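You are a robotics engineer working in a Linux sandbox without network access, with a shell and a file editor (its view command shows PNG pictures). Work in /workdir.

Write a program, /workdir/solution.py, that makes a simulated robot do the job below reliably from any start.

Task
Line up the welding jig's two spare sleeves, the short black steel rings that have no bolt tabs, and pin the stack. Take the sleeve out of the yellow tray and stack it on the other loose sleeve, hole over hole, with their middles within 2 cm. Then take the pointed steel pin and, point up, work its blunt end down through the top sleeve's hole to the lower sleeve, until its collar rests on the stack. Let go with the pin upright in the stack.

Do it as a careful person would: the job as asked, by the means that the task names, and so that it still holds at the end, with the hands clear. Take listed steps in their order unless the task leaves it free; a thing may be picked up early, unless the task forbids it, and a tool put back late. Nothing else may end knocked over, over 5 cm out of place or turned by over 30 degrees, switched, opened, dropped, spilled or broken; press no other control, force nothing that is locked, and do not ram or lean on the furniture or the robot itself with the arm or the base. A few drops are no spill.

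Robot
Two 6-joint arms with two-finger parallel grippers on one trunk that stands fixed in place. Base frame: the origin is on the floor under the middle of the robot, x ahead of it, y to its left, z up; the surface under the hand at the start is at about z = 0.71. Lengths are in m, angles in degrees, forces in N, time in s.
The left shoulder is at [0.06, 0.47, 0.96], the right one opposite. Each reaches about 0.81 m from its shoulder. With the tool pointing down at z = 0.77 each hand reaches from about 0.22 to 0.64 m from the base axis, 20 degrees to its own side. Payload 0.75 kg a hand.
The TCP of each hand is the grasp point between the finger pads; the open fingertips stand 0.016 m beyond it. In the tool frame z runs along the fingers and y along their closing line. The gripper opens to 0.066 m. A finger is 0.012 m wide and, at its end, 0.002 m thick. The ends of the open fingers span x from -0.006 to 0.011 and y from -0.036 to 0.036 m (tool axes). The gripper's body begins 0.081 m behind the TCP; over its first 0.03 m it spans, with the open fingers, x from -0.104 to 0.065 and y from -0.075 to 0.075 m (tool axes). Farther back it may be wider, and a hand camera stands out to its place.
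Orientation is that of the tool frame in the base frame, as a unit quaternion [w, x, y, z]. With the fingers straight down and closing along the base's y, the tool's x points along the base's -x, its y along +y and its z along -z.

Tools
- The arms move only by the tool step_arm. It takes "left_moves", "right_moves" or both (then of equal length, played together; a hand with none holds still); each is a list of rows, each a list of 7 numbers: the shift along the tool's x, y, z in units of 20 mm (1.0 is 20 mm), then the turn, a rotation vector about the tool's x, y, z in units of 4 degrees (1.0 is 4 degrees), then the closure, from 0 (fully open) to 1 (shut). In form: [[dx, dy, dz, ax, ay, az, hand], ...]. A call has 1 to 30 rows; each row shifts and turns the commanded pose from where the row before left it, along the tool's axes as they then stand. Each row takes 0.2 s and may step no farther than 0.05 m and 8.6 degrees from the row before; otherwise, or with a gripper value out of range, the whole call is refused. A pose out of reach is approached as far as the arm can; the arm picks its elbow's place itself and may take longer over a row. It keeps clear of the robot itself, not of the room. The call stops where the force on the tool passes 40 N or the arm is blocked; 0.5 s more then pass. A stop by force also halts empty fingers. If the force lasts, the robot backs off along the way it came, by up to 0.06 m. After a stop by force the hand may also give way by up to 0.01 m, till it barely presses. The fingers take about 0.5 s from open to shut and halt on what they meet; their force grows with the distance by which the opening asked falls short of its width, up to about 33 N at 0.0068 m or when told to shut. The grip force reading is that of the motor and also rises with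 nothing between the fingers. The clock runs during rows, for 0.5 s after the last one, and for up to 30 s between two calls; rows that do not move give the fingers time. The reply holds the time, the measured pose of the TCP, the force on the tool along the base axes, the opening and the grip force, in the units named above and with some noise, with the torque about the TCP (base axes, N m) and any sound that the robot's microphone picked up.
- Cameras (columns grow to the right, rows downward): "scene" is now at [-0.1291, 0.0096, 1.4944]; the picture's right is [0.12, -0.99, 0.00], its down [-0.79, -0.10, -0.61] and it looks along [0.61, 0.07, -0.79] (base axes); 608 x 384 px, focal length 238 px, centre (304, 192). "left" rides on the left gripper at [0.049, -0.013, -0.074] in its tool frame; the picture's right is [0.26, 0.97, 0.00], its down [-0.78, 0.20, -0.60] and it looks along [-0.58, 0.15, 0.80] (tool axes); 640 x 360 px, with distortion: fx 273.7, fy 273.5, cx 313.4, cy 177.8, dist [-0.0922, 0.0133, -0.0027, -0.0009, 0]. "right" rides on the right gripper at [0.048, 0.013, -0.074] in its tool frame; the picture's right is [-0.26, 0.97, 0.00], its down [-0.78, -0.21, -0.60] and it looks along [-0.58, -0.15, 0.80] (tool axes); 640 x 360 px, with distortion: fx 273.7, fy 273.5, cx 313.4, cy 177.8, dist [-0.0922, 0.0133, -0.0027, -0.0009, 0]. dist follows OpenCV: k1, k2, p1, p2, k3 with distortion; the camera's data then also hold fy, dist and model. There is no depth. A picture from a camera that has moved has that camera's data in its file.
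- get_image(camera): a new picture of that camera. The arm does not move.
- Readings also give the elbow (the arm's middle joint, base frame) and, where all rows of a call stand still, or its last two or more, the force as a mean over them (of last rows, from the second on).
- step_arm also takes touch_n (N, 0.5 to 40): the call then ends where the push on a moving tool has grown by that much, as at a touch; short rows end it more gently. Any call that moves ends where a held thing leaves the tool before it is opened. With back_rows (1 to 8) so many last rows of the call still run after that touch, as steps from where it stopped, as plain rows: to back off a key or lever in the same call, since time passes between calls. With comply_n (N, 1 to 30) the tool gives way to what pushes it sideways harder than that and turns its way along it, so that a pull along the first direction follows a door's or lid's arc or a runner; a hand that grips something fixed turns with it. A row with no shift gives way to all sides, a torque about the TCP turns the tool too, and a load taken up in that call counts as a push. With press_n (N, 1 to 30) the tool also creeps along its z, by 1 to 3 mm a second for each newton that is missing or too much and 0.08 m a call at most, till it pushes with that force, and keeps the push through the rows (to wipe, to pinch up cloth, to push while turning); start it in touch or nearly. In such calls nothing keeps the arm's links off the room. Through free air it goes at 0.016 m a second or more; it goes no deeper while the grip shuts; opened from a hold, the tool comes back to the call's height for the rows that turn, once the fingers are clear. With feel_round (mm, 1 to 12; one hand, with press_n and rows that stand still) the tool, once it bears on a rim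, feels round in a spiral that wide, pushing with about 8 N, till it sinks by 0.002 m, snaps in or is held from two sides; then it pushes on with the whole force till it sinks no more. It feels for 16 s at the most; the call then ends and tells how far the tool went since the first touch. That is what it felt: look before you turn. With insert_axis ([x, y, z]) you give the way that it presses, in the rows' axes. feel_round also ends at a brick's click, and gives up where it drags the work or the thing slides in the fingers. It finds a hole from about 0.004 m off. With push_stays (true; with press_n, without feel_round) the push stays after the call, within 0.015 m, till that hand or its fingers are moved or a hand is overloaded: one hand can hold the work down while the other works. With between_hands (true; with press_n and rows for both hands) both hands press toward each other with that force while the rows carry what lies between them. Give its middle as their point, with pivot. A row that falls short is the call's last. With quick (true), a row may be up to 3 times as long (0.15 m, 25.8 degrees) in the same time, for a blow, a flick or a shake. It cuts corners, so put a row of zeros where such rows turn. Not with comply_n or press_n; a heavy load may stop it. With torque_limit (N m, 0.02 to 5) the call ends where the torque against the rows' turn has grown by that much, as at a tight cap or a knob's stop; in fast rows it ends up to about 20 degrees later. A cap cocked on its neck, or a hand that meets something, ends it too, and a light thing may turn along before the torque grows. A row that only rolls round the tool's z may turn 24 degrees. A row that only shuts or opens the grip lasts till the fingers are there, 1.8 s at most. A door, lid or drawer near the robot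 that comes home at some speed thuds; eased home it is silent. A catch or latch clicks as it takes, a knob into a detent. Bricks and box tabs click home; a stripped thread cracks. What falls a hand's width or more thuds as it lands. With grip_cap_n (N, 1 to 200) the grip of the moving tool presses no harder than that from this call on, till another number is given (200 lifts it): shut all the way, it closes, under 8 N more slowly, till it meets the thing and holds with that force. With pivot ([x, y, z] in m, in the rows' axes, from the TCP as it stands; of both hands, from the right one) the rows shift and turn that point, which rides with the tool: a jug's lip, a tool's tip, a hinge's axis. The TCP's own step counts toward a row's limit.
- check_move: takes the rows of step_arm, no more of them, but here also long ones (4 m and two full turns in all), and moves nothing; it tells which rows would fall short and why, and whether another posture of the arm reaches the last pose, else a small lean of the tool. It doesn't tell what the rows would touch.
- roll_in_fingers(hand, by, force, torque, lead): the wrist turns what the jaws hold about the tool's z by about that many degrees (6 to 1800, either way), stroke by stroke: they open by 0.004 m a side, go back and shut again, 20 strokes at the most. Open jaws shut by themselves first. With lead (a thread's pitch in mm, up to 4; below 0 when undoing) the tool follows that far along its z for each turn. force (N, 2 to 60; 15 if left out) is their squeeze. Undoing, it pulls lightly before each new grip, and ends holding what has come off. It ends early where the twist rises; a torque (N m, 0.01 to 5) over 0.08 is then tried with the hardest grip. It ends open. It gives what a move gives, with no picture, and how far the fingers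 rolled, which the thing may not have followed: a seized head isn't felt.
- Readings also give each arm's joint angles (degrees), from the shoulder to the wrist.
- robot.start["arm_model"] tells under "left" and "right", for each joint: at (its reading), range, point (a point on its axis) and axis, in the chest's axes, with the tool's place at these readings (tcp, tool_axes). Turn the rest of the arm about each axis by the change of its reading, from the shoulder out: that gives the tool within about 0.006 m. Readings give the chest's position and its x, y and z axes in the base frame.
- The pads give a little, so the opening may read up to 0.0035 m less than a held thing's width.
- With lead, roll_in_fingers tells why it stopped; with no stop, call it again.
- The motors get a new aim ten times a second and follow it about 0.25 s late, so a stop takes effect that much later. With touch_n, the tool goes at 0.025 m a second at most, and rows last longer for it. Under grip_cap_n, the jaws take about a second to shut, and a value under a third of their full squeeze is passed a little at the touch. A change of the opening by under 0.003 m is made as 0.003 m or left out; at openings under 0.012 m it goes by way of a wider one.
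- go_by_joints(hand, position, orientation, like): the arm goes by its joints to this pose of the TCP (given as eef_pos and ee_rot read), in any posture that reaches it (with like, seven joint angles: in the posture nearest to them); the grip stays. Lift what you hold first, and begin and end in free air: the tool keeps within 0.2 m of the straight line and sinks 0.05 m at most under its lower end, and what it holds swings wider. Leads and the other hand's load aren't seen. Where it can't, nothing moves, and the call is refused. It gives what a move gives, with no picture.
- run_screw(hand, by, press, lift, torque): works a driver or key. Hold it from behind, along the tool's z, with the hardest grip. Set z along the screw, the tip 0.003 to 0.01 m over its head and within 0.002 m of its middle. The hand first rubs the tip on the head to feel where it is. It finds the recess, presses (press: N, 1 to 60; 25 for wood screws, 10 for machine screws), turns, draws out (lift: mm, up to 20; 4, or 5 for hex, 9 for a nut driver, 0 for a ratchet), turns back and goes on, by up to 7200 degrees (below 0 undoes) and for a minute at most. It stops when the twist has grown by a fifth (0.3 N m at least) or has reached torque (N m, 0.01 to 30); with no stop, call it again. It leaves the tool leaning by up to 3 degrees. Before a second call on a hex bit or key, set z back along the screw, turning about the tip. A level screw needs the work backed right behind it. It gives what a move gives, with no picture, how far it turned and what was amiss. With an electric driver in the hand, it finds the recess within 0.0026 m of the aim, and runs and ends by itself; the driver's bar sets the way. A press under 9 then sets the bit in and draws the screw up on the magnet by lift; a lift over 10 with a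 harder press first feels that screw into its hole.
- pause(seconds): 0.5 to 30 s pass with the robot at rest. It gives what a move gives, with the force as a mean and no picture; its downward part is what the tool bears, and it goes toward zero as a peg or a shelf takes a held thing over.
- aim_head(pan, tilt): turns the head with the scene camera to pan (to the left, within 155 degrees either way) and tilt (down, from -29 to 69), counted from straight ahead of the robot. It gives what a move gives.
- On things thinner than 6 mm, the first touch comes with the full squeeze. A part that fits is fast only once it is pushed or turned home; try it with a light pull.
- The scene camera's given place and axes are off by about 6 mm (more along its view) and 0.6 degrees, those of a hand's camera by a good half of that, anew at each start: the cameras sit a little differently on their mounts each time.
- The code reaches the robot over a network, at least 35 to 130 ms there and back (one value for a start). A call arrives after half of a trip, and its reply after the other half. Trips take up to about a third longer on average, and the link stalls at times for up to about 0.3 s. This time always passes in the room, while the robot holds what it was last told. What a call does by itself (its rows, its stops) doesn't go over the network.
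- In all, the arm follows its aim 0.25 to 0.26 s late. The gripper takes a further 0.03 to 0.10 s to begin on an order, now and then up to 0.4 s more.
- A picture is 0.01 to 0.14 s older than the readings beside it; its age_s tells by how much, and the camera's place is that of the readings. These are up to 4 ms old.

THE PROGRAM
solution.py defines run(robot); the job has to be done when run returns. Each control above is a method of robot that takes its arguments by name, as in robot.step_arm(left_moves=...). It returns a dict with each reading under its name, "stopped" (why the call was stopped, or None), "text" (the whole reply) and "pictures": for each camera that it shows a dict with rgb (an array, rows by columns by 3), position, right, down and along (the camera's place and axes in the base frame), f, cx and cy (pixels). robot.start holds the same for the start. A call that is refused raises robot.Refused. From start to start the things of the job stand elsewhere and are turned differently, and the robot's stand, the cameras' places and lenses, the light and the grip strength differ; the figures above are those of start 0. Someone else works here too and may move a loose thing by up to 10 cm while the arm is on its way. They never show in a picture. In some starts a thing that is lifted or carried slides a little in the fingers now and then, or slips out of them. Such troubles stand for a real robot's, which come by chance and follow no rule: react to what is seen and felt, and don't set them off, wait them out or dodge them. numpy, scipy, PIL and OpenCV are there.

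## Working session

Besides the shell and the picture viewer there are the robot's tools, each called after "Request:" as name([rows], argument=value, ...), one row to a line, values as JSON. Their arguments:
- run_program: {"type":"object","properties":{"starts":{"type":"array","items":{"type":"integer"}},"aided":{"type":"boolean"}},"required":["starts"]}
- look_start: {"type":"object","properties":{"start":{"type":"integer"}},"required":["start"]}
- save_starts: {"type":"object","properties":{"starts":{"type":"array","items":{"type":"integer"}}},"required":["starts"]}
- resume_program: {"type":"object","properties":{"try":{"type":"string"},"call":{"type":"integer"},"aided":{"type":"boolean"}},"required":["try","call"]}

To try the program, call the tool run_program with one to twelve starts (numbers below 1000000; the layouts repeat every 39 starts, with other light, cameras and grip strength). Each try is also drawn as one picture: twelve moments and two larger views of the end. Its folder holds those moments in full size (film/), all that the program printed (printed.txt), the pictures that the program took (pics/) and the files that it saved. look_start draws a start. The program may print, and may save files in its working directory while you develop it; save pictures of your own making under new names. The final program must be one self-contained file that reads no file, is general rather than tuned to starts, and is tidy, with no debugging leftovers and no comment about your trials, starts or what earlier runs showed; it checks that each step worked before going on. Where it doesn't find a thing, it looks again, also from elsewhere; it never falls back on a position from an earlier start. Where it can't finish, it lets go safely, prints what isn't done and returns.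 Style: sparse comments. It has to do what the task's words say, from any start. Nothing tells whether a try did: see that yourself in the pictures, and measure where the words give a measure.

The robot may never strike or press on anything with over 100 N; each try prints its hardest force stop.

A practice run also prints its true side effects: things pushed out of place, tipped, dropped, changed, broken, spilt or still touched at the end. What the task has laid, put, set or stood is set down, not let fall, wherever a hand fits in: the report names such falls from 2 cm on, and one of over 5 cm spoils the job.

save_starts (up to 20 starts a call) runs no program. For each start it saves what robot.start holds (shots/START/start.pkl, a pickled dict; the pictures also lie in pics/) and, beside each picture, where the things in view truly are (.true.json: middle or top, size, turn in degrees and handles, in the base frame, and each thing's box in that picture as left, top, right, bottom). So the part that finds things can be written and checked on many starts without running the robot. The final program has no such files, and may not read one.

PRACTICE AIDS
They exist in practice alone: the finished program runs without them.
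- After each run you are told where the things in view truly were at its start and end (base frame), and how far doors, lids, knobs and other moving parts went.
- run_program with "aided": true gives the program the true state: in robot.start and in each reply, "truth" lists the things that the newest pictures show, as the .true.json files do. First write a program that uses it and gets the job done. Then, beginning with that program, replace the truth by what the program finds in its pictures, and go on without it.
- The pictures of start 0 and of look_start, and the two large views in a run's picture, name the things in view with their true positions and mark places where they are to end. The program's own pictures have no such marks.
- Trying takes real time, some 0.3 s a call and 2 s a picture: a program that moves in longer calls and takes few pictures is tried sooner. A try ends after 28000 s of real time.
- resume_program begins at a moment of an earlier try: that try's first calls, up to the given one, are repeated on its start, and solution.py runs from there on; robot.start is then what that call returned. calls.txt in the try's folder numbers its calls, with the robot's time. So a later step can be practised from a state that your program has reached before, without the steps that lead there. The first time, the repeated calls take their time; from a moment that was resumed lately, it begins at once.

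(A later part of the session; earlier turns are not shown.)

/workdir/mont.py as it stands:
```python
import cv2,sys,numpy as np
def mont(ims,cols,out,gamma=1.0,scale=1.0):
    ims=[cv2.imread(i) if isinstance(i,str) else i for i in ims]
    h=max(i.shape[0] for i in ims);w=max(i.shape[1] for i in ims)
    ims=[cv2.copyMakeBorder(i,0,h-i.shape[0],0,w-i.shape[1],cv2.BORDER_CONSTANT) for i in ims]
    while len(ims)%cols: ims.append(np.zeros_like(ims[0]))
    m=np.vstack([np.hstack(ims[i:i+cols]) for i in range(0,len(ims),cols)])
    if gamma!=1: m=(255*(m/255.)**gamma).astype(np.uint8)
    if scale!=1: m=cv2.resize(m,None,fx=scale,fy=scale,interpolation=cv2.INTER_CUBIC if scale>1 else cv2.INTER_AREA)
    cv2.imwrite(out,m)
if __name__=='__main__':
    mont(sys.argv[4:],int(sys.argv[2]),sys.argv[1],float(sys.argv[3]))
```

```bash
cd /workdir; ls; cat build.sh; wc -l src/*; cat src/a_base.py
```

```text
__pycache__
build.sh
devhooks.py
exp1.py
fit.py
kin.py
lib0.py
mont.py
off.py
pics
runs
sfm.py
shim.py
shots
solution.py
src
start0
t1.py
t10.py
t11.py
t12.py
t2.py
t3.py
t4.py
t5.py
t6.py
t7.py
t8.py
t9.py
v
#!/bin/bash
cd /workdir
python3 - "$@" <<'P'
import glob,sys
s='\n\n\n'.join(open(f).read().strip('\n') for f in sorted(glob.glob('src/[a-x]_*.py')))+'\n'
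if 'final' not in sys.argv: s+=open('shim.py').read()
open('solution.py','w').write(s); compile(s,'solution.py','exec'); print(len(s.splitlines()),'lines')
P
  322 src/a_base.py
  220 src/b_hand.py
   78 src/c_scene.py
  228 src/d_job.py
  848 total
"""Stack the jig's two spare sleeves and pin the stack.

The joint readings are biased, so each hand first calibrates itself from its own pictures.
Sleeves and pin are then measured by fitting their outlines, and every fit is made by eye.
Lengths are in metres and angles in radians; a pose is a 4 x 4 matrix in the base frame.
"""
from copy import copy

import cv2
import numpy as np
from scipy.ndimage import gaussian_filter1d
from scipy.optimize import least_squares
from scipy.spatial.distance import cdist
from scipy.spatial.transform import Rotation

DEG = np.pi / 180
UP = np.array([0.0, 0.0, 1.0])
TABLE = 0.71
DECK_EDGE, DECK_TOP = 0.177, 0.835
OPENING = 0.066

# Turned parts as convex pieces of (radius, height) profile, listed from the top down.
SLEEVE_HEIGHT, SLEEVE_RADIUS, MOUTH_RADIUS = 0.030, 0.020, 0.0093
SLEEVE = [[(0.0189, 0.0), (0.0197, 0.001), (0.0197, 0.029), (0.0189, 0.030)]]
SHANK, PIN_RADIUS, PIN_HEIGHT = 0.030, 0.008, 0.080
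PIN = [[(0.0086, 0.0357), (0.0086, 0.064), (0.0029, 0.0797)],
       [(0.0125, 0.030), (0.0125, 0.0357)],
       [(0.0075, 0.0), (0.008, 0.0005), (0.008, 0.030)]]

# The left gripper in its tool frame; the right one mirrors it in y.
FINGER_EDGES = np.array([[(12.7, -36, 6.6), (21.6, -39.7, -22)], [(-5.7, -33, -23.7), (-3.3, -33, 9)],
                         [(22.2, 34, -25.1), (11.8, 34, 8.8)], [(-2.3, 33, 8.5), (-8.1, 33, -17.1)]]) / 1000
FINGER = np.array([(10, 0, 16), (-2, 0, 16), (10, 3, 16), (-2, 3, 16), (-8, 0, -15), (-10, 4, -45),
                   (34, 16, -42), (28, 42, -45), (-22, 8, -60), (-22, 42, -60)]) / 1000
FINGERTIP, PAD = np.array([0.004, 0.0, 0.016]), np.array([0.003, 0.0, 0.006])
HAND_BOXES = np.array([[(-8, -42, -12), (16, 42, 16)], [(-12, -60, -45), (30, 60, -12)],
                       [(-35, -78, -80), (40, 78, -45)], [(-40, -78, -250), (65, 78, -70)]]) / 1000

# Tolerances of a pose: shifts along, and turns about, the base axes.
FINE = np.array([0.00025, 0.00025, 0.0012, 0.4 * DEG, 0.4 * DEG, 2 * DEG])
SNUG = np.array([0.001, 0.001, 0.0015, 0.7 * DEG, 0.7 * DEG, 2 * DEG])
LOOSE = np.array([0.004, 0.004, 0.004, 2 * DEG, 2 * DEG, 3 * DEG])


class Trouble(Exception):
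    """A step did not work."""


def unit(v):
    return v / np.linalg.norm(v, axis=-1, keepdims=True)


def norm(v):
    return float(np.linalg.norm(v))


def norm_max(vectors):
    return np.linalg.norm(vectors, axis=-1).max()


def wrap(angle):
    return (angle + np.pi) % (2 * np.pi) - np.pi


def rot(vector):
    return cv2.Rodrigues(np.asarray(vector, float))[0]


def rotvec(matrix):
    return Rotation.from_matrix(matrix).as_rotvec()


def frame(origin=(0, 0, 0), axes=np.eye(3)):
    pose = np.eye(4)
    pose[:3, :3], pose[:3, 3] = axes, origin
    return pose


def inverse(pose):
    return frame(-pose[:3, :3].T @ pose[:3, 3], pose[:3, :3].T)


def apply(pose, points):
    return points @ pose[:3, :3].T + pose[:3, 3]


def raised(pose, height):
    return frame(UP * height) @ pose


def backed(pose, distance):
    return pose @ frame(-UP * distance)


def turn_about(point, vector):
    axes = rot(vector)
    return frame(point - axes @ point, axes)


def difference(goal, pose):
    return np.r_[goal[:3, 3] - pose[:3, 3], rotvec(goal[:3, :3] @ pose[:3, :3].T)]


def turn_between(a, b):
    axis = np.cross(a, b)
    return axis * np.arctan2(norm(axis), a @ b) / max(norm(axis), 1e-12)


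def leaning(heading, lean):
    """Tool axes with a level closing line, the fingers tipped from straight down toward a heading."""
    return rot(UP * heading) @ rot([0, -lean, 0]) @ np.diag([-1.0, 1.0, -1.0])


def circle(radius, height, count=48):
    angle = np.arange(count) * 2 * np.pi / count
    return np.c_[radius * np.cos(angle), radius * np.sin(angle), np.full(count, height)]


def sample(image, pixels):
    flat = np.asarray(pixels, np.float32).reshape(-1, pixels.shape[-2], 2)
    return cv2.remap(image, flat, None, cv2.INTER_LINEAR).reshape(pixels.shape[:-1])


def find_edges(image, pixels, normals, signs, reach):
    """Distance along each normal to the best edge of the given sign (0: either), and a weight."""
    steps = np.arange(-reach - 2, reach + 2.1, 0.5)
    line = pixels[:, None] + steps[:, None] * normals[:, None]
    side = (normals[:, ::-1] * [1, -1])[:, None]
    profile = np.mean([sample(image, line + k * side) for k in (-1, 0, 1)], axis=0)
    slopes = 2 * gaussian_filter1d([profile, profile ** 2.2], 1.4, axis=2, order=1)
    strength, slope = np.where(signs[:, None] == 0, np.abs(slopes), slopes * signs[:, None])
    peaks = (slope >= np.roll(slope, 1, 1)) & (slope > np.roll(slope, -1, 1)) & (np.abs(steps) <= reach)
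    score = peaks * np.sqrt(np.maximum(strength, 0)) * np.exp(-0.7 * (steps / reach) ** 2)
    best, rows = np.clip(score.argmax(1), 1, len(steps) - 2), np.arange(len(pixels))
    before, top, after = (slope[rows, best + k] for k in (-1, 0, 1))
    shift = np.clip(0.25 * (after - before) / np.maximum(2 * top - before - after, 1e-6), -0.5, 0.5)
    return steps[best] + shift, np.clip((strength[rows, best] - 2) / 6, 0, 1) * peaks[rows, best]


class View:
    """A picture with the state of the hand that took it."""

    def __init__(self, picture, hand=None):
        self.hand, self.rgb = hand, picture["rgb"]
        red, green, blue = np.moveaxis(self.rgb.astype(np.float32), 2, 0)
        self.grey = (red + green) / 2
        self.yellow = np.clip((np.minimum(red, 1.3 * green) / (blue + 12) - 1.4) / 0.6, 0, 1)
        self.focal = np.array([picture["f"], picture.get("fy", picture["f"])])
        self.centre = np.array([picture["cx"], picture["cy"]])
        self.lens = np.array(picture.get("dist", [0] * 5), float)
        self.fingers = np.zeros(self.grey.shape, np.uint8)
        if hand is None:
            self.pose = camera_pose(picture)
        else:
            self.joints, self.gap = hand.joints.copy(), hand.gap
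            self.refresh()
        self.shade = self.grey / np.percentile(self.grey[self.fingers == 0], 70)
        self.dark = np.clip((0.6 - self.shade) / 0.2, 0, 1) * (1 - self.yellow * (self.shade > 0.25))

    def refresh(self):
        self.tool = self.hand.forward(self.joints + self.hand.bias)
        self.pose = self.tool @ self.hand.mount
        self.fingers[:] = 0
        for side in (1, -1):
            finger = apply(inverse(self.hand.mount), (FINGER + [0, self.gap / 2, 0]) * [1, side, 1])
            ends = [(a, b) for a in finger for b in finger]
            self.fill(self.fingers, np.vstack([np.linspace(a, b, 5) for a, b in ends]))

    def pixels(self, points):
        """Pixels of points given in the camera's frame."""
        flat = np.clip(points[..., :2] / np.maximum(points[..., 2:], 1e-3), -2.0, 2.0)
        x, y = flat[..., 0], flat[..., 1]
        k1, k2, p1, p2, k3 = self.lens
        r2 = x * x + y * y
        gain = 1 + r2 * (k1 + r2 * (k2 + r2 * k3))
        bent = [x * gain + 2 * p1 * x * y + p2 * (r2 + 2 * x * x), y * gain + p1 * (r2 + 2 * y * y) + 2 * p2 * x * y]
        return np.stack(bent, axis=-1) * self.focal + self.centre

    def project(self, points):
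        return self.pixels(apply(inverse(self.pose), points))

    def rays(self, pixels):
        flat = (np.asarray(pixels, float) - self.centre) / self.focal
        rays = np.c_[flat, np.ones(len(flat))]
        for _ in range(8):
            rays[:, :2] += (pixels - self.pixels(rays)) / self.focal
        return rays

    def fill(self, mask, points):
        """Mark the hull of points, given in the camera's frame, with a small margin."""
        if points[:, 2].max() > 0.01:
            hull = cv2.convexHull(np.round(self.pixels(points[points[:, 2] > 0.005])).astype(np.int32))
            cv2.fillConvexPoly(mask, hull, 1)
            cv2.polylines(mask, [hull], True, 1, 4)

    def shows(self, pixels, mask):
        height, width = mask.shape
        inside = np.all((pixels > 3) & (pixels < [width - 4, height - 4]), axis=-1)
        column, row = np.moveaxis(np.where(inside[..., None], np.round(pixels), 0).astype(int), -1, 0)
        return inside & (mask[row, column] == 0)


def camera_pose(picture):
    axes = np.array([picture["right"], picture["down"], picture["along"]]).T
    return frame(picture["position"], Rotation.from_matrix(axes).as_matrix())


class Part:
    """A sleeve, bush or pin. Its pose is that of its foot, in the tool frame while a hand holds it."""

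    def __init__(self, shape, pose):
        self.shape, self.local, self.holder = shape, pose, None
        self.match, self.sunk = 0.0, False

    @property
    def pose(self):
        return self.holder.pose @ self.local if self.holder else self.local

    @property
    def foot(self):
        return self.pose[:3, 3]

    @property
    def axis(self):
        return self.pose[:3, 2]

    def at(self, height):
        return self.foot + height * self.axis

    def hand_over(self, holder):
        self.local, self.holder = inverse(holder.pose) @ self.pose if holder else self.pose, holder

    def points(self):
        return apply(self.pose, np.vstack(self.pieces()))

    def seen_from(self, view):
        return inverse(view.hand.mount if self.holder else view.pose) @ self.local

    def pieces(self):
        return [np.vstack([circle(*corner) for corner in piece]) for piece in self.shape]

    def cover(self, view, mask):
        for piece in self.pieces():
            view.fill(mask, apply(self.seen_from(view), piece))

    def share_shown(self, view, others=()):
        mask = view.fingers.copy()
        for other in others:
            other.cover(view, mask)
        seen = apply(self.seen_from(view), np.vstack(self.pieces()))
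        return np.mean(view.shows(view.pixels(seen), mask) & (seen[:, 2] > 0.03))

    def outline(self, view, others=()):
        """Points on the visible edges, in the part's frame, with their pixels, normals and signs."""
        to_camera = self.seen_from(view)
        if to_camera[2, 3] < 0.03:
            return None
        mask = view.fingers.copy()
        for other in others:
            other.cover(view, mask)
        eye = inverse(to_camera)[:3, 3]
        loops = list(zip(self.pieces(), (0, 1, 0) if self.shape is PIN else (1,)))[:2 if self.sunk else 3]
        if self.shape is SLEEVE and eye[2] > SLEEVE_HEIGHT + 0.015:
            loops.insert(0, (circle(MOUTH_RADIUS, SLEEVE_HEIGHT), 1))
        found = []
        for piece, sign in loops:
            seen = apply(to_camera, piece)
            flat = (seen[:, :2] / np.maximum(seen[:, 2:], 1e-3) * view.focal).astype(np.float32)
            order = cv2.convexHull(flat, returnPoints=False)[:, 0]
            order = np.r_[order, order[0]]
            run = np.r_[0, np.cumsum(np.linalg.norm(np.diff(flat[order], axis=0), axis=1))]
            marks = np.linspace(0, run[-1], int(np.clip(run[-1] / 2.5, 12, 200)), endpoint=False)
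            points = np.stack([np.interp(marks, run, axis) for axis in piece[order].T], axis=1)
            pixels = view.pixels(apply(to_camera, points))
            normals = unit(np.roll(pixels, -1, 0) - np.roll(pixels, 1, 0) + 1e-9)[:, ::-1] * [1, -1]
            keep = view.shows(pixels, mask)
            if np.ptp(piece[:, 2]) == 0:
                keep &= points @ unit(eye * [1, 1, 0]) > -0.003  # the mouth's far side shows its chamfer instead
            found.append((points[keep], pixels[keep], normals[keep], np.full(keep.sum(), sign)))
            if self.shape is PIN:
                view.fill(mask, seen)
        found = [np.concatenate(column) for column in zip(*found)]
        return found if len(found[0]) >= 10 else None

    def fit(self, views, across=0.01, along=0.01, tilt=0.1 * DEG, reach=10, others=()):
        """Move the part onto its edges in the pictures; across, along and tilt say how far it may be off.

        Returns the share of the outline that lies on an edge.
        """
        start = self.local.copy()
        trust = 1 / np.array([across, across, along, tilt, tilt, 0.05])
        bloom, self.match = 0.0, 0.0
        for span in (reach, reach, 0.6 * reach, 0.4 * reach, 3, 2.5, 2.5):
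            span = max(span, 2.5)
            rows = [self.edge_rows(view, span, others) for view in views]
            rows = [row for row in rows if row is not None]
            if not rows:
                return 0.0
            slopes, gaps, weights = (np.concatenate(column) for column in zip(*rows))
            back = inverse(self.local) @ start
            prior = np.r_[back[:3, 3], rotvec(back[:3, :3])[:2], 0]
            step = np.r_[np.zeros(5), bloom]
            for width in np.geomspace(span / 2, max(span / 6, 0.5), 6):
                weight = weights / (1 + ((gaps - slopes @ step) / width) ** 2) ** 2 / max(width, 1.0) ** 2
                step = np.linalg.solve(slopes.T * weight @ slopes + np.diag(trust ** 2),
                                       slopes.T * weight @ gaps + trust ** 2 * prior)
            self.local, bloom = self.local @ frame(step[:3], rot([step[3], step[4], 0])), step[5]
            self.match = float(np.mean((np.abs(gaps - slopes @ step) < 1.0) & (weights > 0.1)))
        return self.match

    def edge_rows(self, view, reach, others):
        outline = self.outline(view, others)
        if outline is None:
            return None
        points, pixels, normals, signs = outline
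        gaps, weights = find_edges(view.grey, pixels, normals, signs, reach)
        to_camera, tiny = self.seen_from(view), 1e-5
        moves = [points + tiny * e for e in np.eye(3)] + [points + tiny * np.cross(e, points) for e in np.eye(3)[:2]]
        slopes = [np.sum((view.pixels(apply(to_camera, moved)) - pixels) * normals, axis=1) / tiny for moved in moves]
        return np.stack(slopes + [signs], axis=1), gaps, weights
```

```bash
cd /workdir; cat src/b_hand.py src/c_scene.py
```

```text
class Hand:
    """One arm with its camera. Joint friction is taken up by leading each joint's command."""

    LEAD = np.array([0.08, 0.6, 0.15, 0.1, 0.05, 0.1]) * DEG
    JOINTS = [0, 1, 3, 4, 5, 6]
    REACH = 0.587

    def __init__(self, robot, side):
        self.robot, self.side = robot, side
        self.mirror = 1 if side == "left" else -1
        model, chest = robot.start["arm_model"][side], np.array(robot.start["chest position"])
        self.zero = np.radians(model["at"])[self.JOINTS]
        self.limits = np.radians(model["range"])[self.JOINTS]
        self.pivots = np.array(model["point"])[self.JOINTS] + chest
        self.axes = unit(np.array(model["axis"])[self.JOINTS])
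        self.tcp = frame(model["tcp"] + chest, Rotation.from_matrix(np.array(model["tool_axes"]).T).as_matrix())
        self.shoulder, self.wrist_length = self.pivots[1], norm(self.tcp[:3, 3] - self.pivots[4])
        self.bias, self.way, self.closure = np.zeros(6), np.zeros(6), 0.0
        self.note(robot.start)
        self.command = self.joints.copy()
        self.mount = inverse(self.pose) @ camera_pose(robot.start["pictures"][side])
        self.calibrated = False

    def forward(self, joints, jacobian=False):
        pose, axes, pivots = np.eye(4), [], []
        for axis, pivot, angle in zip(self.axes, self.pivots, joints - self.zero):
            axes.append(pose[:3, :3] @ axis)
            pivots.append(apply(pose, pivot))
            pose = pose @ turn_about(pivot, axis * angle)
        pose = pose @ self.tcp
        if jacobian:
            return pose, np.c_[np.cross(axes, pose[:3, 3] - np.array(pivots)), axes].T
        return pose

    def note(self, reply):
        w, x, y, z = reply[self.side + "_ee_rot"]
        read = frame(reply[self.side + "_eef_pos"], Rotation.from_quat([x, y, z, w]).as_matrix())
        joints = np.radians(reply[self.side + "_joint angles"])[self.JOINTS]
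        pose, jacobian = self.forward(joints, True)
        weight = np.repeat([20.0, 3.0], 3)
        system = np.vstack([jacobian * weight[:, None], np.eye(6)])
        self.joints = joints + np.linalg.lstsq(system, np.r_[difference(read, pose) * weight, np.zeros(6)])[0]
        self.gap = reply[self.side + "_grip_width"]

    @property
    def pose(self):
        return self.forward(self.joints + self.bias)

    def bearing(self, point):
        return np.arctan2(point[1] - self.shoulder[1], point[0] - self.shoulder[0])

    def solve(self, pose):
        """True joint angles for a pose, with the elbow up and the wrist bent forward; None if out of reach."""
        wrist = apply(pose, -UP * self.wrist_length)
        if norm(wrist - self.shoulder) > self.REACH + 0.012:
            return None
        joints = np.array([-self.bearing(wrist), 0.5, 1.5, 0.0, 0.8, 0.0])
        joints[5] = wrap(joints[0] + np.arctan2(-pose[0, 1], pose[1, 1]))
        for _ in range(40):
            now, jacobian = self.forward(joints, True)
            error = difference(pose, now)
            if np.abs(error).max() < 1e-5:
                if joints[4] < 0:
                    joints[3:] = joints[3:] * [1, -1, 1] + [np.pi, 0, np.pi]
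                joints = wrap(joints)
                return joints if np.all(np.abs(joints - self.limits.mean(1)) < np.ptp(self.limits, 1) / 2 - 0.1) else None
            step = np.linalg.solve(jacobian.T @ jacobian + 1e-6 * np.eye(6), jacobian.T @ error)
            joints += step * min(1, 0.4 / np.abs(step).max())
        return None

    def rows(self, path):
        poses = [self.forward(joints) for joints in path]
        steps = [inverse(a) @ b for a, b in zip(poses, poses[1:])]
        return [[*(s[:3, 3] / 0.02).tolist(), *(rotvec(s[:3, :3]) / (4 * DEG)).tolist(), self.closure] for s in steps]

    def send(self, rows):
        for first in range(0, len(rows), 30):
            reply = self.robot.step_arm(**{self.side + "_moves": rows[first:first + 30]})
            self.note(reply)
            if reply["stopped"]:
                self.command, self.way = self.joints.copy(), np.zeros(6)
                raise Trouble(f"the {self.side} arm was stopped: {reply['stopped']}")

    def play(self, goals, pace=0.03):
        """Go by the joints through true joint angles, at most pace a row."""
        path, now = [self.command], self.joints + self.bias
        for goal in goals:
            way = np.where(np.abs(goal - now) > 0.01 * DEG, np.sign(goal - now), self.way)
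            end = path[-1] + goal - now + (way - self.way) * self.LEAD
            sizes = np.abs(self.rows(np.linspace(path[-1], end, 9)))
            count = 8 * max(norm_max(sizes[:, :3]) * 0.02 / pace, norm_max(sizes[:, 3:6]) * 4 / 7)
            path += list(np.linspace(path[-1], end, int(count) + 2)[1:])
            now, self.way = goal, way
        self.command = path[-1]
        self.send(self.rows(path + path[-1:]))

    def route(self, poses):
        goals = [self.solve(pose) for pose in poses]
        if any(goal is None for goal in goals):
            raise Trouble(f"a pose is out of the {self.side} arm's reach")
        return goals

    def go(self, *poses, pace=0.03):
        self.play(self.route(poses), pace)

    def accepts(self, poses):
        """Whether the robot finds the way through these poses clear of itself."""
        path = [self.command]
        for goal in self.route(poses):
            path += list(np.linspace(path[-1], goal - self.bias, 5)[1:])
        return "every row is in reach" in self.robot.check_move(**{self.side + "_moves": self.rows(path)})["text"]

    def correction(self, goal, point, tolerance):
        """The error of a point of the tool in tolerances, and a joint step that spares the shoulder a reversal."""
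        pose, jacobian = self.forward(self.joints + self.bias, True)
        jacobian[:3] += np.cross(jacobian[3:].T, pose[:3, :3] @ point).T
        error = difference(goal @ frame(point), pose @ frame(point)) / tolerance
        system, target = np.vstack([jacobian / tolerance[:, None], np.eye(6) / (3 * DEG)]), np.r_[error, np.zeros(6)]
        step = np.linalg.lstsq(system, target)[0]
        if step[1] * self.way[1] < 0:
            spared = np.linalg.lstsq(system * [1, 0, 1, 1, 1, 1], target)[0]
            if np.abs(system @ spared - target)[:6].max() < 0.8:
                step = spared
        return error, step

    def settle(self, goal, point, tolerance, rounds=12):
        """Work a point of the tool to within a tolerance of its goal, taking up the joints' friction."""
        stuck = np.zeros(6)
        for _ in range(rounds):
            error, step = self.correction(goal, point, tolerance)
            if np.abs(error).max() < 1:
                return True
            before, push = self.joints, np.sign(step) * (stuck * step > 0) * np.minimum(0.25 * self.LEAD, np.abs(step))
            self.play([self.joints + self.bias + step + push], 0.01)
            stuck = np.sign(step) * ((self.joints - before) * np.sign(step) < 0.3 * np.abs(step))
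        return False

    def sink(self, goal, point, pace):
        """Lower a point of the tool along the vertical through its goal; False if it bears on something first."""
        heights = [apply(self.pose, point)[2]]
        floor, window = apply(goal, point)[2], round(0.008 / pace)
        while heights[-1] > floor:
            step = self.correction(raised(goal, heights[-1] - pace - floor), point, FINE)[1]
            self.play([self.joints + self.bias + step], 0.01)
            heights.append(apply(self.pose, point)[2])
            if len(heights) > window and heights[-1 - window] - heights[-1] < 0.0018:
                return False
        return True

    def grip(self, opening):
        self.closure = float(1 - opening / OPENING)
        self.send([[0.0] * 6 + [self.closure]] * 5)

    def look(self):
        return View(self.robot.get_image(camera=self.side)["pictures"][self.side], self)

    def find_fingers(self, views):
        """Shift the camera on its mount till the open fingers lie where the pictures show them."""
        brightest = np.max([view.grey for view in views], axis=0)
        lines = FINGER_EDGES * [1, self.mirror, 1]
        points = np.linspace(lines[:, 0], lines[:, 1], 30, axis=1)
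        for reach in (30, 20, 8, 3, 3):
            def pixels(shift):
                return views[0].pixels(apply(inverse(frame(shift) @ self.mount), points))
            now = pixels(np.zeros(3))
            normals = unit(np.gradient(now, axis=1))[..., ::-1].reshape(-1, 2) * [1, -1] * -self.mirror
            gaps, weights = find_edges(brightest, now.reshape(-1, 2), normals, np.ones(len(normals)), reach)
            fit = least_squares(lambda s: weights * (np.sum((pixels(s) - now).reshape(-1, 2) * normals, 1) - gaps),
                                np.zeros(3), x_scale=1e-3, loss="soft_l1")
            self.mount = frame(fit.x) @ self.mount
        return np.mean(np.abs(fit.fun) < 2)

    def calibrate(self, views):
        """Find the joint biases and the camera's skew that make the pictures agree with one another."""
        if self.find_fingers(views) < 0.6:
            return False
        sift, matcher = cv2.SIFT_create(1200, contrastThreshold=0.012), cv2.BFMatcher()
        features, pairs = [], []
        for view in views:
            view.refresh()
            free = 1 - cv2.dilate(view.fingers, np.ones((11, 11), np.uint8))
            points, codes = sift.detectAndCompute(cv2.cvtColor(view.rgb, cv2.COLOR_RGB2GRAY), free)
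            features.append((view.rays(cv2.KeyPoint_convert(points) - 0.25), codes) if len(points) > 10 else None)
        for i, j in zip(*np.triu_indices(len(views), 1)):
            if features[i] is None or features[j] is None:
                continue
            found = matcher.knnMatch(features[i][1], features[j][1], k=2)
            found = np.array([(a.queryIdx, a.trainIdx) for a, b in found if a.distance < 0.72 * b.distance])
            if len(found) >= 12:
                pairs.append((i, j, features[i][0][found[:, 0]], features[j][0][found[:, 1]]))
        if len(pairs) < len(views):
            return False
        spread = np.array([0.1, 0.3, 0.3, 2.5, 3.0, 4.0, 0.4, 0.4, 0.4]) * DEG
        mount = self.mount

        def misfit(x):
            skewed = turn_about(FINGERTIP, x[6:] * spread[6:]) @ mount
            poses = [self.forward(view.joints + x[:6] * spread[:6]) @ skewed for view in views]
            errors = []
            for i, j, a, b in pairs:
                between = inverse(poses[i]) @ poses[j]
                essential = np.cross(between[:3, 3], between[:3, :3].T).T
                eb, ea = b @ essential.T, a @ essential
                errors.append(np.sum(a * eb, 1) / np.linalg.norm(np.c_[eb[:, :2], ea[:, :2]], axis=1))
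            return np.concatenate(errors) * views[0].focal[0]

        def cost(x, width):
            scaled = misfit(x) / width
            return np.r_[0.3 * scaled / np.sqrt(1 + scaled ** 2), x]

        x = np.zeros(9)
        for width in (12, 4, 1.5, 0.7):
            x = least_squares(cost, x, args=(width,), max_nfev=15).x
        self.bias, self.mount = x[:6] * spread[:6], turn_about(FINGERTIP, x[6:] * spread[6:]) @ mount
        for view in views:
            view.refresh()
        self.calibrated = np.sum(np.abs(misfit(x)) < 1.5) > 20 * len(views)
        return self.calibrated


def evidence(views, points, layer, parts=()):
    """The mean of a layer ("dark" or "yellow") at points over the views that show them, and its weight."""
    total, weight = 0.0, 1e-6
    for view in views:
        mask = view.fingers.copy()
        for part in parts:
            part.cover(view, mask)
        seen = apply(inverse(view.pose), points)
        pixels = view.pixels(seen)
        share = view.shows(pixels, mask) * (seen[..., 2] > 0.05) * np.clip((0.55 - np.linalg.norm(seen, axis=-1)) / 0.2, 0, 1)
        total, weight = total + share * sample(getattr(view, layer), pixels), weight + share
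    return total / weight, weight


def dark_spots(views, centre, span, height, radius, parts=()):
    """Places within span of the centre where a dark thing of about this radius stands out, best first."""
    cell = 0.003
    steps = np.arange(-span, span, cell)
    grid = np.stack(np.meshgrid(centre[0] + steps, centre[1] + steps, [height], indexing="ij"), axis=-1)[:, :, 0]
    dark, weight = evidence(views, grid, "dark", parts)
    known = np.minimum(weight, 1.0) * (grid[..., 0] > DECK_EDGE)
    distance = cell * np.hypot(*np.mgrid[-16:17, -16:17])

    def mean(inner, outer):
        kernel = ((distance >= inner) & (distance <= outer)).astype(float)
        return cv2.filter2D(dark * known, -1, kernel) / (cv2.filter2D(known, -1, kernel) + 0.1 * kernel.sum())

    score = mean(0, radius) - mean(1.5 * radius, 2.2 * radius)
    peaks = (score == cv2.dilate(score, np.ones((9, 9)))) & (score > 0.25)
    return grid[peaks][np.argsort(-score[peaks])][:16]


def agreement(part, views, others=()):
    """How well the part matches in the single views, each of which may be a few millimetres off."""
    matches = [copy(part).fit([view], 0.003, 0.001, reach=4, others=others) for view in views
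               if norm(view.pose[:3, 3] - part.foot) < 0.45 and part.share_shown(view, others) > 0.6]
    return float(np.mean(matches)) if matches else 0.0


def find_rings(views, centre, span, held=()):
    """The sleeves and bushes that stand on the bench."""
    rings = []
    for spot in dark_spots(views, centre, span, TABLE + 0.016, SLEEVE_RADIUS, held):
        near = [view for view in views if norm(view.pose[:3, 3] - spot) < 0.45]
        ring = Part(SLEEVE, frame(spot - 0.015 * UP))
        ring.fit(near, along=0.002, reach=14, others=held)
        ring.pin = pin_in(ring, near)
        ring.match = agreement(ring, near, [*held, ring.pin] if ring.pin else held)
        if ring.match > (0.4 if ring.pin else 0.65) and all(norm(ring.foot - other.foot) > 0.03 for other in rings):
            rings.append(ring)
    return rings


def surroundings(ring, views, layer, parts):
    """A layer's values on the bench close around a ring."""
    points = ring.foot + np.array([circle(radius, 0.005, 90) for radius in np.arange(0.023, 0.0345, 0.001)])
    values, weight = evidence(views, points, layer, parts)
    return values[weight > 0.2]


def plainness(ring, views, parts):
    """Near 1 where nothing black lies around a ring, far below where it has bolt tabs."""
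    shades = surroundings(ring, views, "shade", parts)
    return np.percentile(shades, 3) / np.median(shades) if len(shades) > 350 else 0.0


def in_tray(ring, views, parts):
    yellow = surroundings(ring, views, "yellow", parts)
    return len(yellow) > 100 and yellow.mean() > 0.6


def pin_in(ring, views):
    """The pin, if it stands in this ring."""
    pin = Part(PIN, ring.pose.copy())
    pin.sunk = True
    pin.fit(views, 0.004, 0.002, reach=6)
    pin.match = agreement(pin, views)
    return pin if pin.match > 0.6 else None
```

```bash
cd /workdir; cat src/d_job.py; cat shim.py devhooks.py off.py
```

```text
# Poses (x, y, z, heading, lean) of the left tool that sweep the bench and vary every wrist joint.
SWEEP = [(0.38, 0.17, 0.91, 0, -25), (0.36, 0.15, 0.94, 10, -30), (0.42, 0.14, 0.91, -35, 30),
         (0.41, 0.14, 0.88, -60, -10), (0.24, 0.01, 0.88, -10, -15), (0.29, 0.03, 0.90, -110, -20),
         (0.37, 0.04, 0.88, -115, -15), (0.36, -0.03, 0.87, -120, 30), (0.37, 0.08, 0.87, -105, 30),
         (0.38, 0.31, 0.88, -150, -25), (0.39, 0.34, 0.91, -145, -25), (0.33, 0.27, 0.89, -110, -20)]


def pad_at(point, axes):
    return frame(point - axes @ PAD, axes)


def clearance(tool, points):
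    """The least distance from the hand to the points."""
    local = apply(inverse(tool), points)[:, None]
    outside = np.maximum(np.maximum(HAND_BOXES[:, 0] - local, local - HAND_BOXES[:, 1]), 0)
    return np.linalg.norm(outside, axis=-1).min()


def level_distance(a, b):
    return norm((a - b)[:2])


class Job:
    def __init__(self, robot):
        self.hand, self.idle = Hand(robot, "left"), Hand(robot, "right")
        self.upper = self.lower = self.pin = self.held = None
        self.bushes = []

    # Looking

    def survey(self):
        hand, views = self.hand, []
        for x, y, z, heading, lean in SWEEP:
            hand.go(frame((x, y * hand.mirror, z), leaning(heading * DEG * hand.mirror, lean * DEG)))
            views.append(hand.look())
        if not hand.calibrated and not hand.calibrate(views):
            raise Trouble("the hand's camera could not be calibrated")
        rings = find_rings(views, (0.45, 0.05 * hand.mirror), 0.4)
        parts = rings + [ring.pin for ring in rings if ring.pin]
        plain = [ring for ring in rings if plainness(ring, views, parts) > 0.42]
        self.bushes = [ring for ring in rings if ring not in plain]
        self.upper = next((ring for ring in plain if in_tray(ring, views, parts)), None)
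        self.lower = next((ring for ring in plain if not in_tray(ring, views, parts)), None)
        self.pin = next((ring.pin for ring in rings if ring.pin), None)
        if None in (self.upper, self.lower, self.pin):
            raise Trouble("the sleeves and the pin were not all found")

    def things(self, *without):
        return [part for part in (self.pin, self.upper, self.lower, *self.bushes) if part and part not in without]

    def track(self, part, view, reach):
        """Measure a standing part afresh; it has to be close to where it was."""
        others = [other for other in self.things(part, *self.bushes)
                  if other.holder or (other.foot[2] > part.foot[2] - 0.02 and other.shape is PIN)
                  or other.foot[2] > part.foot[2] + 0.02]
        fitted = copy(part)
        fitted.fit([view], 0.01, 0.003, 0.3 * DEG, reach, others)
        if fitted.match < 0.6:
            raise Trouble("a part is not where it was")
        part.local = fitted.local

    def track_held(self, view, *behind):
        """Measure how the held part sits in the fingers; True if that has changed."""
        part = self.held
        for reach in (5, 14, 30):
            fitted = copy(part)
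            if fitted.fit([view], 0.005, 0.005, 5 * DEG, reach, behind) > 0.65:
                slid = norm_max(fitted.points() - part.points()) > 0.0007
                if slid or not behind:
                    part.local = fitted.local
                return slid
        raise Trouble("the held part is not where it was in the fingers")

    # Planning

    def postures(self, point, lean):
        """Headings from which the pads reach a point at this lean, with their costs, best first."""
        hand, obstacles, found = self.hand, self.obstacles(), []
        obstacles = obstacles[np.linalg.norm((obstacles - point)[:, :2], axis=1) > 0.025]
        for turn in np.arange(-110, 61, 10) * DEG * hand.mirror:
            pose = pad_at(point, leaning(hand.bearing(point) + turn, lean))
            poses = [backed(pose, 0.07), raised(pose, 0.04), pose]
            joints = [hand.solve(p) for p in poses]
            stretch = norm(backed(pose, hand.wrist_length)[:3, 3] - hand.shoulder)
            if any(q is None for q in joints) or stretch > hand.REACH:
                continue
            bend, room = min(q[4] for q in joints), min(clearance(p, obstacles) for p in poses)
            if bend > 13 * DEG and room > 0.008:
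                cost = ((turn / (50 * DEG)) ** 2 + (max(28 * DEG - bend, 0) / (10 * DEG)) ** 2
                        + (max(stretch - 0.56, 0) / 0.015) ** 2 + (max(0.03 - room, 0) / 0.01) ** 2)
                found.append((cost, hand.bearing(point) + turn))
        return sorted(found)

    def plan(self, points, leans):
        """One lean for all the points, and a heading for each."""
        options = {lean: [self.postures(point, lean) for point in points] for lean in leans}
        while True:
            costs = {lean: sum(found[0][0] for found in lists) + ((lean - 18 * DEG) / (10 * DEG)) ** 2
                     for lean, lists in options.items() if all(lists)}
            if not costs:
                raise Trouble("no posture of the arm reaches the part")
            lean = min(costs, key=costs.get)
            for point, found in zip(points, options[lean]):
                pose = pad_at(point - [0.008, 0, 0], leaning(found[0][1], lean))
                if not self.hand.accepts([raised(pose, 0.15), backed(pose, 0.07), pose]):
                    found.pop(0)
                    break
            else:
                return lean, [found[0][1] for found in options[lean]]

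    def obstacles(self):
        return np.vstack([part.points()[::4] for part in self.things(self.held)])

    def travel(self, goal):
        """Go to a pose on the lowest way that clears everything."""
        hand, obstacles = self.hand, self.obstacles()
        load = apply(self.held.local, np.vstack(self.held.pieces())[::4]) if self.held else FINGERTIP[None]
        for level in np.arange(0.78, 1.0, 0.015):
            poses = [raised(pose, max(level - pose[2, 3], 0)) for pose in (hand.pose, goal)]
            ends = [hand.solve(pose) for pose in poses]
            if any(joints is None for joints in ends):
                continue
            way = [hand.forward(joints) for joints in np.linspace(*ends, 16)]
            carried = np.vstack([apply(pose, load) for pose in way])
            if (carried[:, 2].min() > TABLE + 0.052 and cdist(carried, obstacles).min() > 0.018
                    and min(clearance(pose, obstacles) for pose in way) > 0.018 and hand.accepts(poses + [goal])):
                hand.settle(poses[0], PAD, LOOSE * [3, 3, 1, 2, 2, 2], 4)
                hand.go(poses[1], goal, pace=0.02 if self.held else 0.03)
                return
        raise Trouble("there is no clear way")

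    # Handling

    def take(self, part, height, axes):
        hand = self.hand
        self.travel(backed(pad_at(part.at(height), axes), 0.07))
        hand.grip(OPENING)
        for distance, reach in ((0.03, 20), (0.0, 8)):
            self.track(part, hand.look(), reach)
            hand.settle(backed(pad_at(part.at(height), axes), distance), PAD, SNUG if distance == 0 else LOOSE)
        self.track(part, hand.look(), 8)
        hand.settle(pad_at(part.at(height), axes), PAD, SNUG)
        hand.grip(0)
        if abs(hand.gap - (0.0165 if part.shape is PIN else 0.04)) > 0.003:
            raise Trouble("the grip missed")
        part.hand_over(hand)
        self.held, start = part, hand.pose
        for height in (0.002, 0.006, 0.012, 0.02, 0.028, 0.038):
            hand.settle(raised(start, height), part.local[:3, 3], SNUG, 4 if part.shape is PIN else 1)
        part.sunk = False
        self.track_held(hand.look())

    def over(self, foot, axis, heading):
        """The tool's pose that puts the held part's foot at a point, along an axis."""
        local = self.held.local
        axes = leaning(heading, np.arctan2(-local[0, 2], -local[2, 2]))
        axes = rot(turn_between(axes @ local[:3, 2], axis)) @ axes
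        return frame(foot - axes @ local[:3, 3], axes)

    def line_up(self, ring, heading):
        """Bring the held part's foot just above a ring, axis on axis."""
        hand, part = self.hand, self.held
        behind = [ring] if part.shape is SLEEVE else []

        def hover(gap):
            return self.over(ring.at(SLEEVE_HEIGHT + gap), ring.axis, heading)

        def watch(reach):
            view = hand.look()
            self.track_held(view, *behind)
            self.track(ring, view, reach)

        self.travel(raised(backed(hover(0.01), 0.05), -0.0) @ frame((0.02, 0, 0)))
        watch(20)
        hand.settle(hover(0.014), part.local[:3, 3], LOOSE)
        watch(10)
        for gap in (0.008, 0.004, 0.003, 0.003, 0.003, 0.003):
            hand.settle(hover(gap), part.local[:3, 3], FINE)
            watch(5)
            if gap < 0.005 and level_distance(part.foot, ring.at(SLEEVE_HEIGHT)) < 0.0004:
                break
        return hover

    def let_go(self):
        hand = self.hand
        self.held.hand_over(None)
        self.held = None
        hand.grip(OPENING)
        start = hand.pose
        hand.settle(backed(start, 0.012), PAD, LOOSE, 3)
        hand.settle(backed(start, 0.05), PAD, LOOSE * 2, 2)

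    def stack(self):
        hand, upper, lower = self.hand, self.upper, self.lower
        lean, headings = self.plan([upper.at(0.019), lower.at(0.049)], np.arange(14, 39, 4) * DEG)
        self.take(upper, 0.019, leaning(headings[0], lean))
        hover = self.line_up(lower, headings[1])
        if hand.sink(hover(-0.008), upper.local[:3, 3], 0.001):
            raise Trouble("the sleeve found no support")
        self.let_go()
        view = hand.look()
        self.track(upper, view, 8)
        self.track(lower, view, 8)

    def insert(self):
        hand, pin, upper = self.hand, self.pin, self.upper
        lean, headings = self.plan([pin.at(0.05), upper.at(0.08)], np.arange(14, 47, 4) * DEG)
        self.take(pin, 0.05, leaning(headings[0], lean))
        hover = self.line_up(upper, headings[1])
        if not hand.sink(hover(-0.005), pin.local[:3, 3], 0.001):
            hand.look()
            raise Trouble("the pin missed the hole")
        hand.sink(hover(-0.04), pin.local[:3, 3], 0.002)
        pin.sunk = True
        hand.look()
        self.let_go()
        view = hand.look()
        self.track(pin, view, 8)
        self.track(upper, view, 8)


def run(robot):
    job = Job(robot)
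    job.idle.go(frame((0.3, 0.4 * job.idle.mirror, 1.0), leaning(0, 0)))
    job.survey()
    job.stack()
    job.insert()
    job.hand.go(raised(job.hand.pose, 0.1))


# ---- dev shim ----
import pickle as _pk, time as _time, traceback as _tb, sys as _sys
np.set_printoptions(suppress=True, linewidth=220, precision=2)
_LOG, _MOV = [], []
_look, _run, _send = Hand.look, run, Hand.send
_N = {"calls": 0}
def _dev_look(self):
    d = self.robot.get_image(camera=self.side)
    v = View(d["pictures"][self.side], self)
    v.index = len(_LOG)
    _LOG.append(dict(side=self.side, pic=d["pictures"][self.side], joints=self.joints.copy(), gap=self.gap, truth=d.get("truth"),
                     bias=self.bias.copy(), mount=self.mount.copy(), where=_sys._getframe(1).f_code.co_name, fits=[]))
    return v
Hand.look = _dev_look
_fit = Part.fit
def _dev_fit(self, views, *a, **k):
    m = _fit(self, views, *a, **k)
    if len(views) <= 3:
        for v in views:
            if hasattr(v, "index"):
                _LOG[v.index]["fits"].append(("pin" if self.shape is PIN else "sleeve", self.local.copy(), self.holder is not None, m, id(self)))
    return m
Part.fit = _dev_fit
exec(open("/workdir/devhooks.py").read())
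def run(robot):
    try:
        _run(robot)
    except Exception:
        print(_tb.format_exc())
    finally:
        _pk.dump((robot.start, _LOG), open("log.pkl", "wb")); _pk.dump(_MOV, open("mov.pkl", "wb"))
def _wrap(cls, name, after=None, before=None):
    f = getattr(cls, name)
    def g(self, *a, **k):
        if before: before(self, *a, **k)
        try: r = f(self, *a, **k)
        except Trouble as t:
            print("  !", name, t); raise
        if after: after(self, r, *a, **k)
        return r
    setattr(cls, name, g)
def _nm(j, p): return "pin" if p is j.pin else "upper" if p is j.upper else "lower" if p is j.lower else "?"
def _send2(self, rows):
    _N["calls"] += 1
    _send(self, rows)
    _MOV.append((self.side, self.command.copy(), self.joints.copy(), len(rows), _sys._getframe(3).f_code.co_name if _sys._getframe(2).f_code.co_name == "g" else _sys._getframe(2).f_code.co_name, self.gap, len(_LOG)))
Hand.send = _send2
def _tr(j, r, part, view, reach):
    s = ""
    if j.held: s = "rel %s" % ((j.held.foot - part.at(.03)) * 1e3)
    print("  v%d %s %s ax %s m %.2f %s" % (view.index, _nm(j, part), (part.foot * 1e3).round(1), np.degrees(part.axis[:2]).round(1), _LOG[view.index]["fits"][-1][3], s))
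_wrap(Job, "track", _tr)
def _th(j, r, view, *b):
    l = j.held.local
    print("  v%d held %s ax %s m %.2f %s" % (view.index, (l[:3, 3] * 1e3).round(1), np.degrees([np.arctan2(-l[0, 2], -l[2, 2]), l[1, 2]]).round(1), _LOG[view.index]["fits"][-1][3], "SLID" if r else ""))
_wrap(Job, "track_held", _th)
_wrap(Job, "plan", lambda j, r, *a: print("plan", np.degrees(r[0]), np.degrees(r[1])))
def _sb(h, *a): _N["c0"] = _N["calls"]
def _se(h, r, goal, point, tol, *a):
    if tol is FINE or not r and not a: print("    settle", r, _N["calls"] - _N["c0"], (h.correction(goal, point, tol)[0] * tol * np.repeat([1e3, 57.3], 3)))
_wrap(Hand, "settle", _se, _sb)
_wrap(Hand, "sink", lambda h, r, goal, point, pace: print("    sink", r, _N["calls"] - _N["c0"], (h.correction(goal, point, FINE)[0] * FINE * np.repeat([1e3, 57.3], 3))), _sb)
_wrap(Hand, "grip", lambda h, r, o: print("    grip", o, h.gap) if o == 0 else None)
_wrap(Hand, "calibrate", lambda h, r, v: print("cal", r, np.degrees(h.bias)))
import pickle,types,sys,glob,time
exec(''.join(open(f).read() for f in sorted(glob.glob('/workdir/src/[a-x]_*.py'))))
from mont import mont
np.set_printoptions(suppress=True,linewidth=220,precision=2)
def replay(run,side='left',idx=1):
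    data=pickle.load(open(run+'/log.pkl','rb')); start,L=data[0],data[idx]
    h=Hand(types.SimpleNamespace(start=start),side); V=[]
    for t,r,d in L: h.note(r); V.append(View(d['pictures'][side],h))
    return start,h,V
def overlay(view,parts,box=None,s=3,gamma=.6,others=None):
    im=view.rgb[:,:,::-1].copy(); im=(255*(im/255.)**gamma).astype(np.uint8)
    c,_=cv2.findContours(view.fingers,cv2.RETR_LIST,cv2.CHAIN_APPROX_NONE)
    im=cv2.resize(im,None,fx=s,fy=s,interpolation=cv2.INTER_CUBIC)
    cv2.drawContours(im,[k*s+s//2 for k in c],-1,(255,128,0),1)
    for k,p in enumerate(parts):
        o=p.outline(view,parts[:k] if others is None else others)
        if o is None: continue
        g,w=find_edges(view.grey,o[1],o[2],o[3],2.5)
        for uv,gg,ww in zip(o[1],g,w): cv2.circle(im,tuple(np.round(((uv+.5)*s-.5)*8).astype(int)),8,(0,255,0) if abs(gg)<1 and ww>.1 else (0,0,255),-1,cv2.LINE_AA,3)
    if box: im=im[box[1]*s:box[3]*s,box[0]*s:box[2]*s]
    return im
def load(run,upto=None):
    start,L=pickle.load(open(run+'/log.pkl','rb')); H={s:Hand(types.SimpleNamespace(start=start),s) for s in('left','right')}; V=[]
    for e in L:
        h=H[e['side']]; h.joints,h.gap,h.bias,h.mount=e['joints'],e['gap'],e['bias'],e['mount']
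        v=View(e['pic'],h); v.e=e; V.append(v)
    return start,H,V
def truth(st,name): return [np.array(t['centre']) for t in st['truth'] if t['name']==name]
def surveyed(run):
    import os
    st,H,V=load(run); h=H['left']; f=run+'/cal.pkl'; V=V[:12]
    if os.path.exists(f): h.bias,h.mount=pickle.load(open(f,'rb'))
    else:
        h.bias,h.mount=V[0].e['bias'],V[0].e['mount']; h.calibrate(V); pickle.dump((h.bias,h.mount),open(f,'wb'))
    for v in V: v.refresh()
    return st,h,V
```

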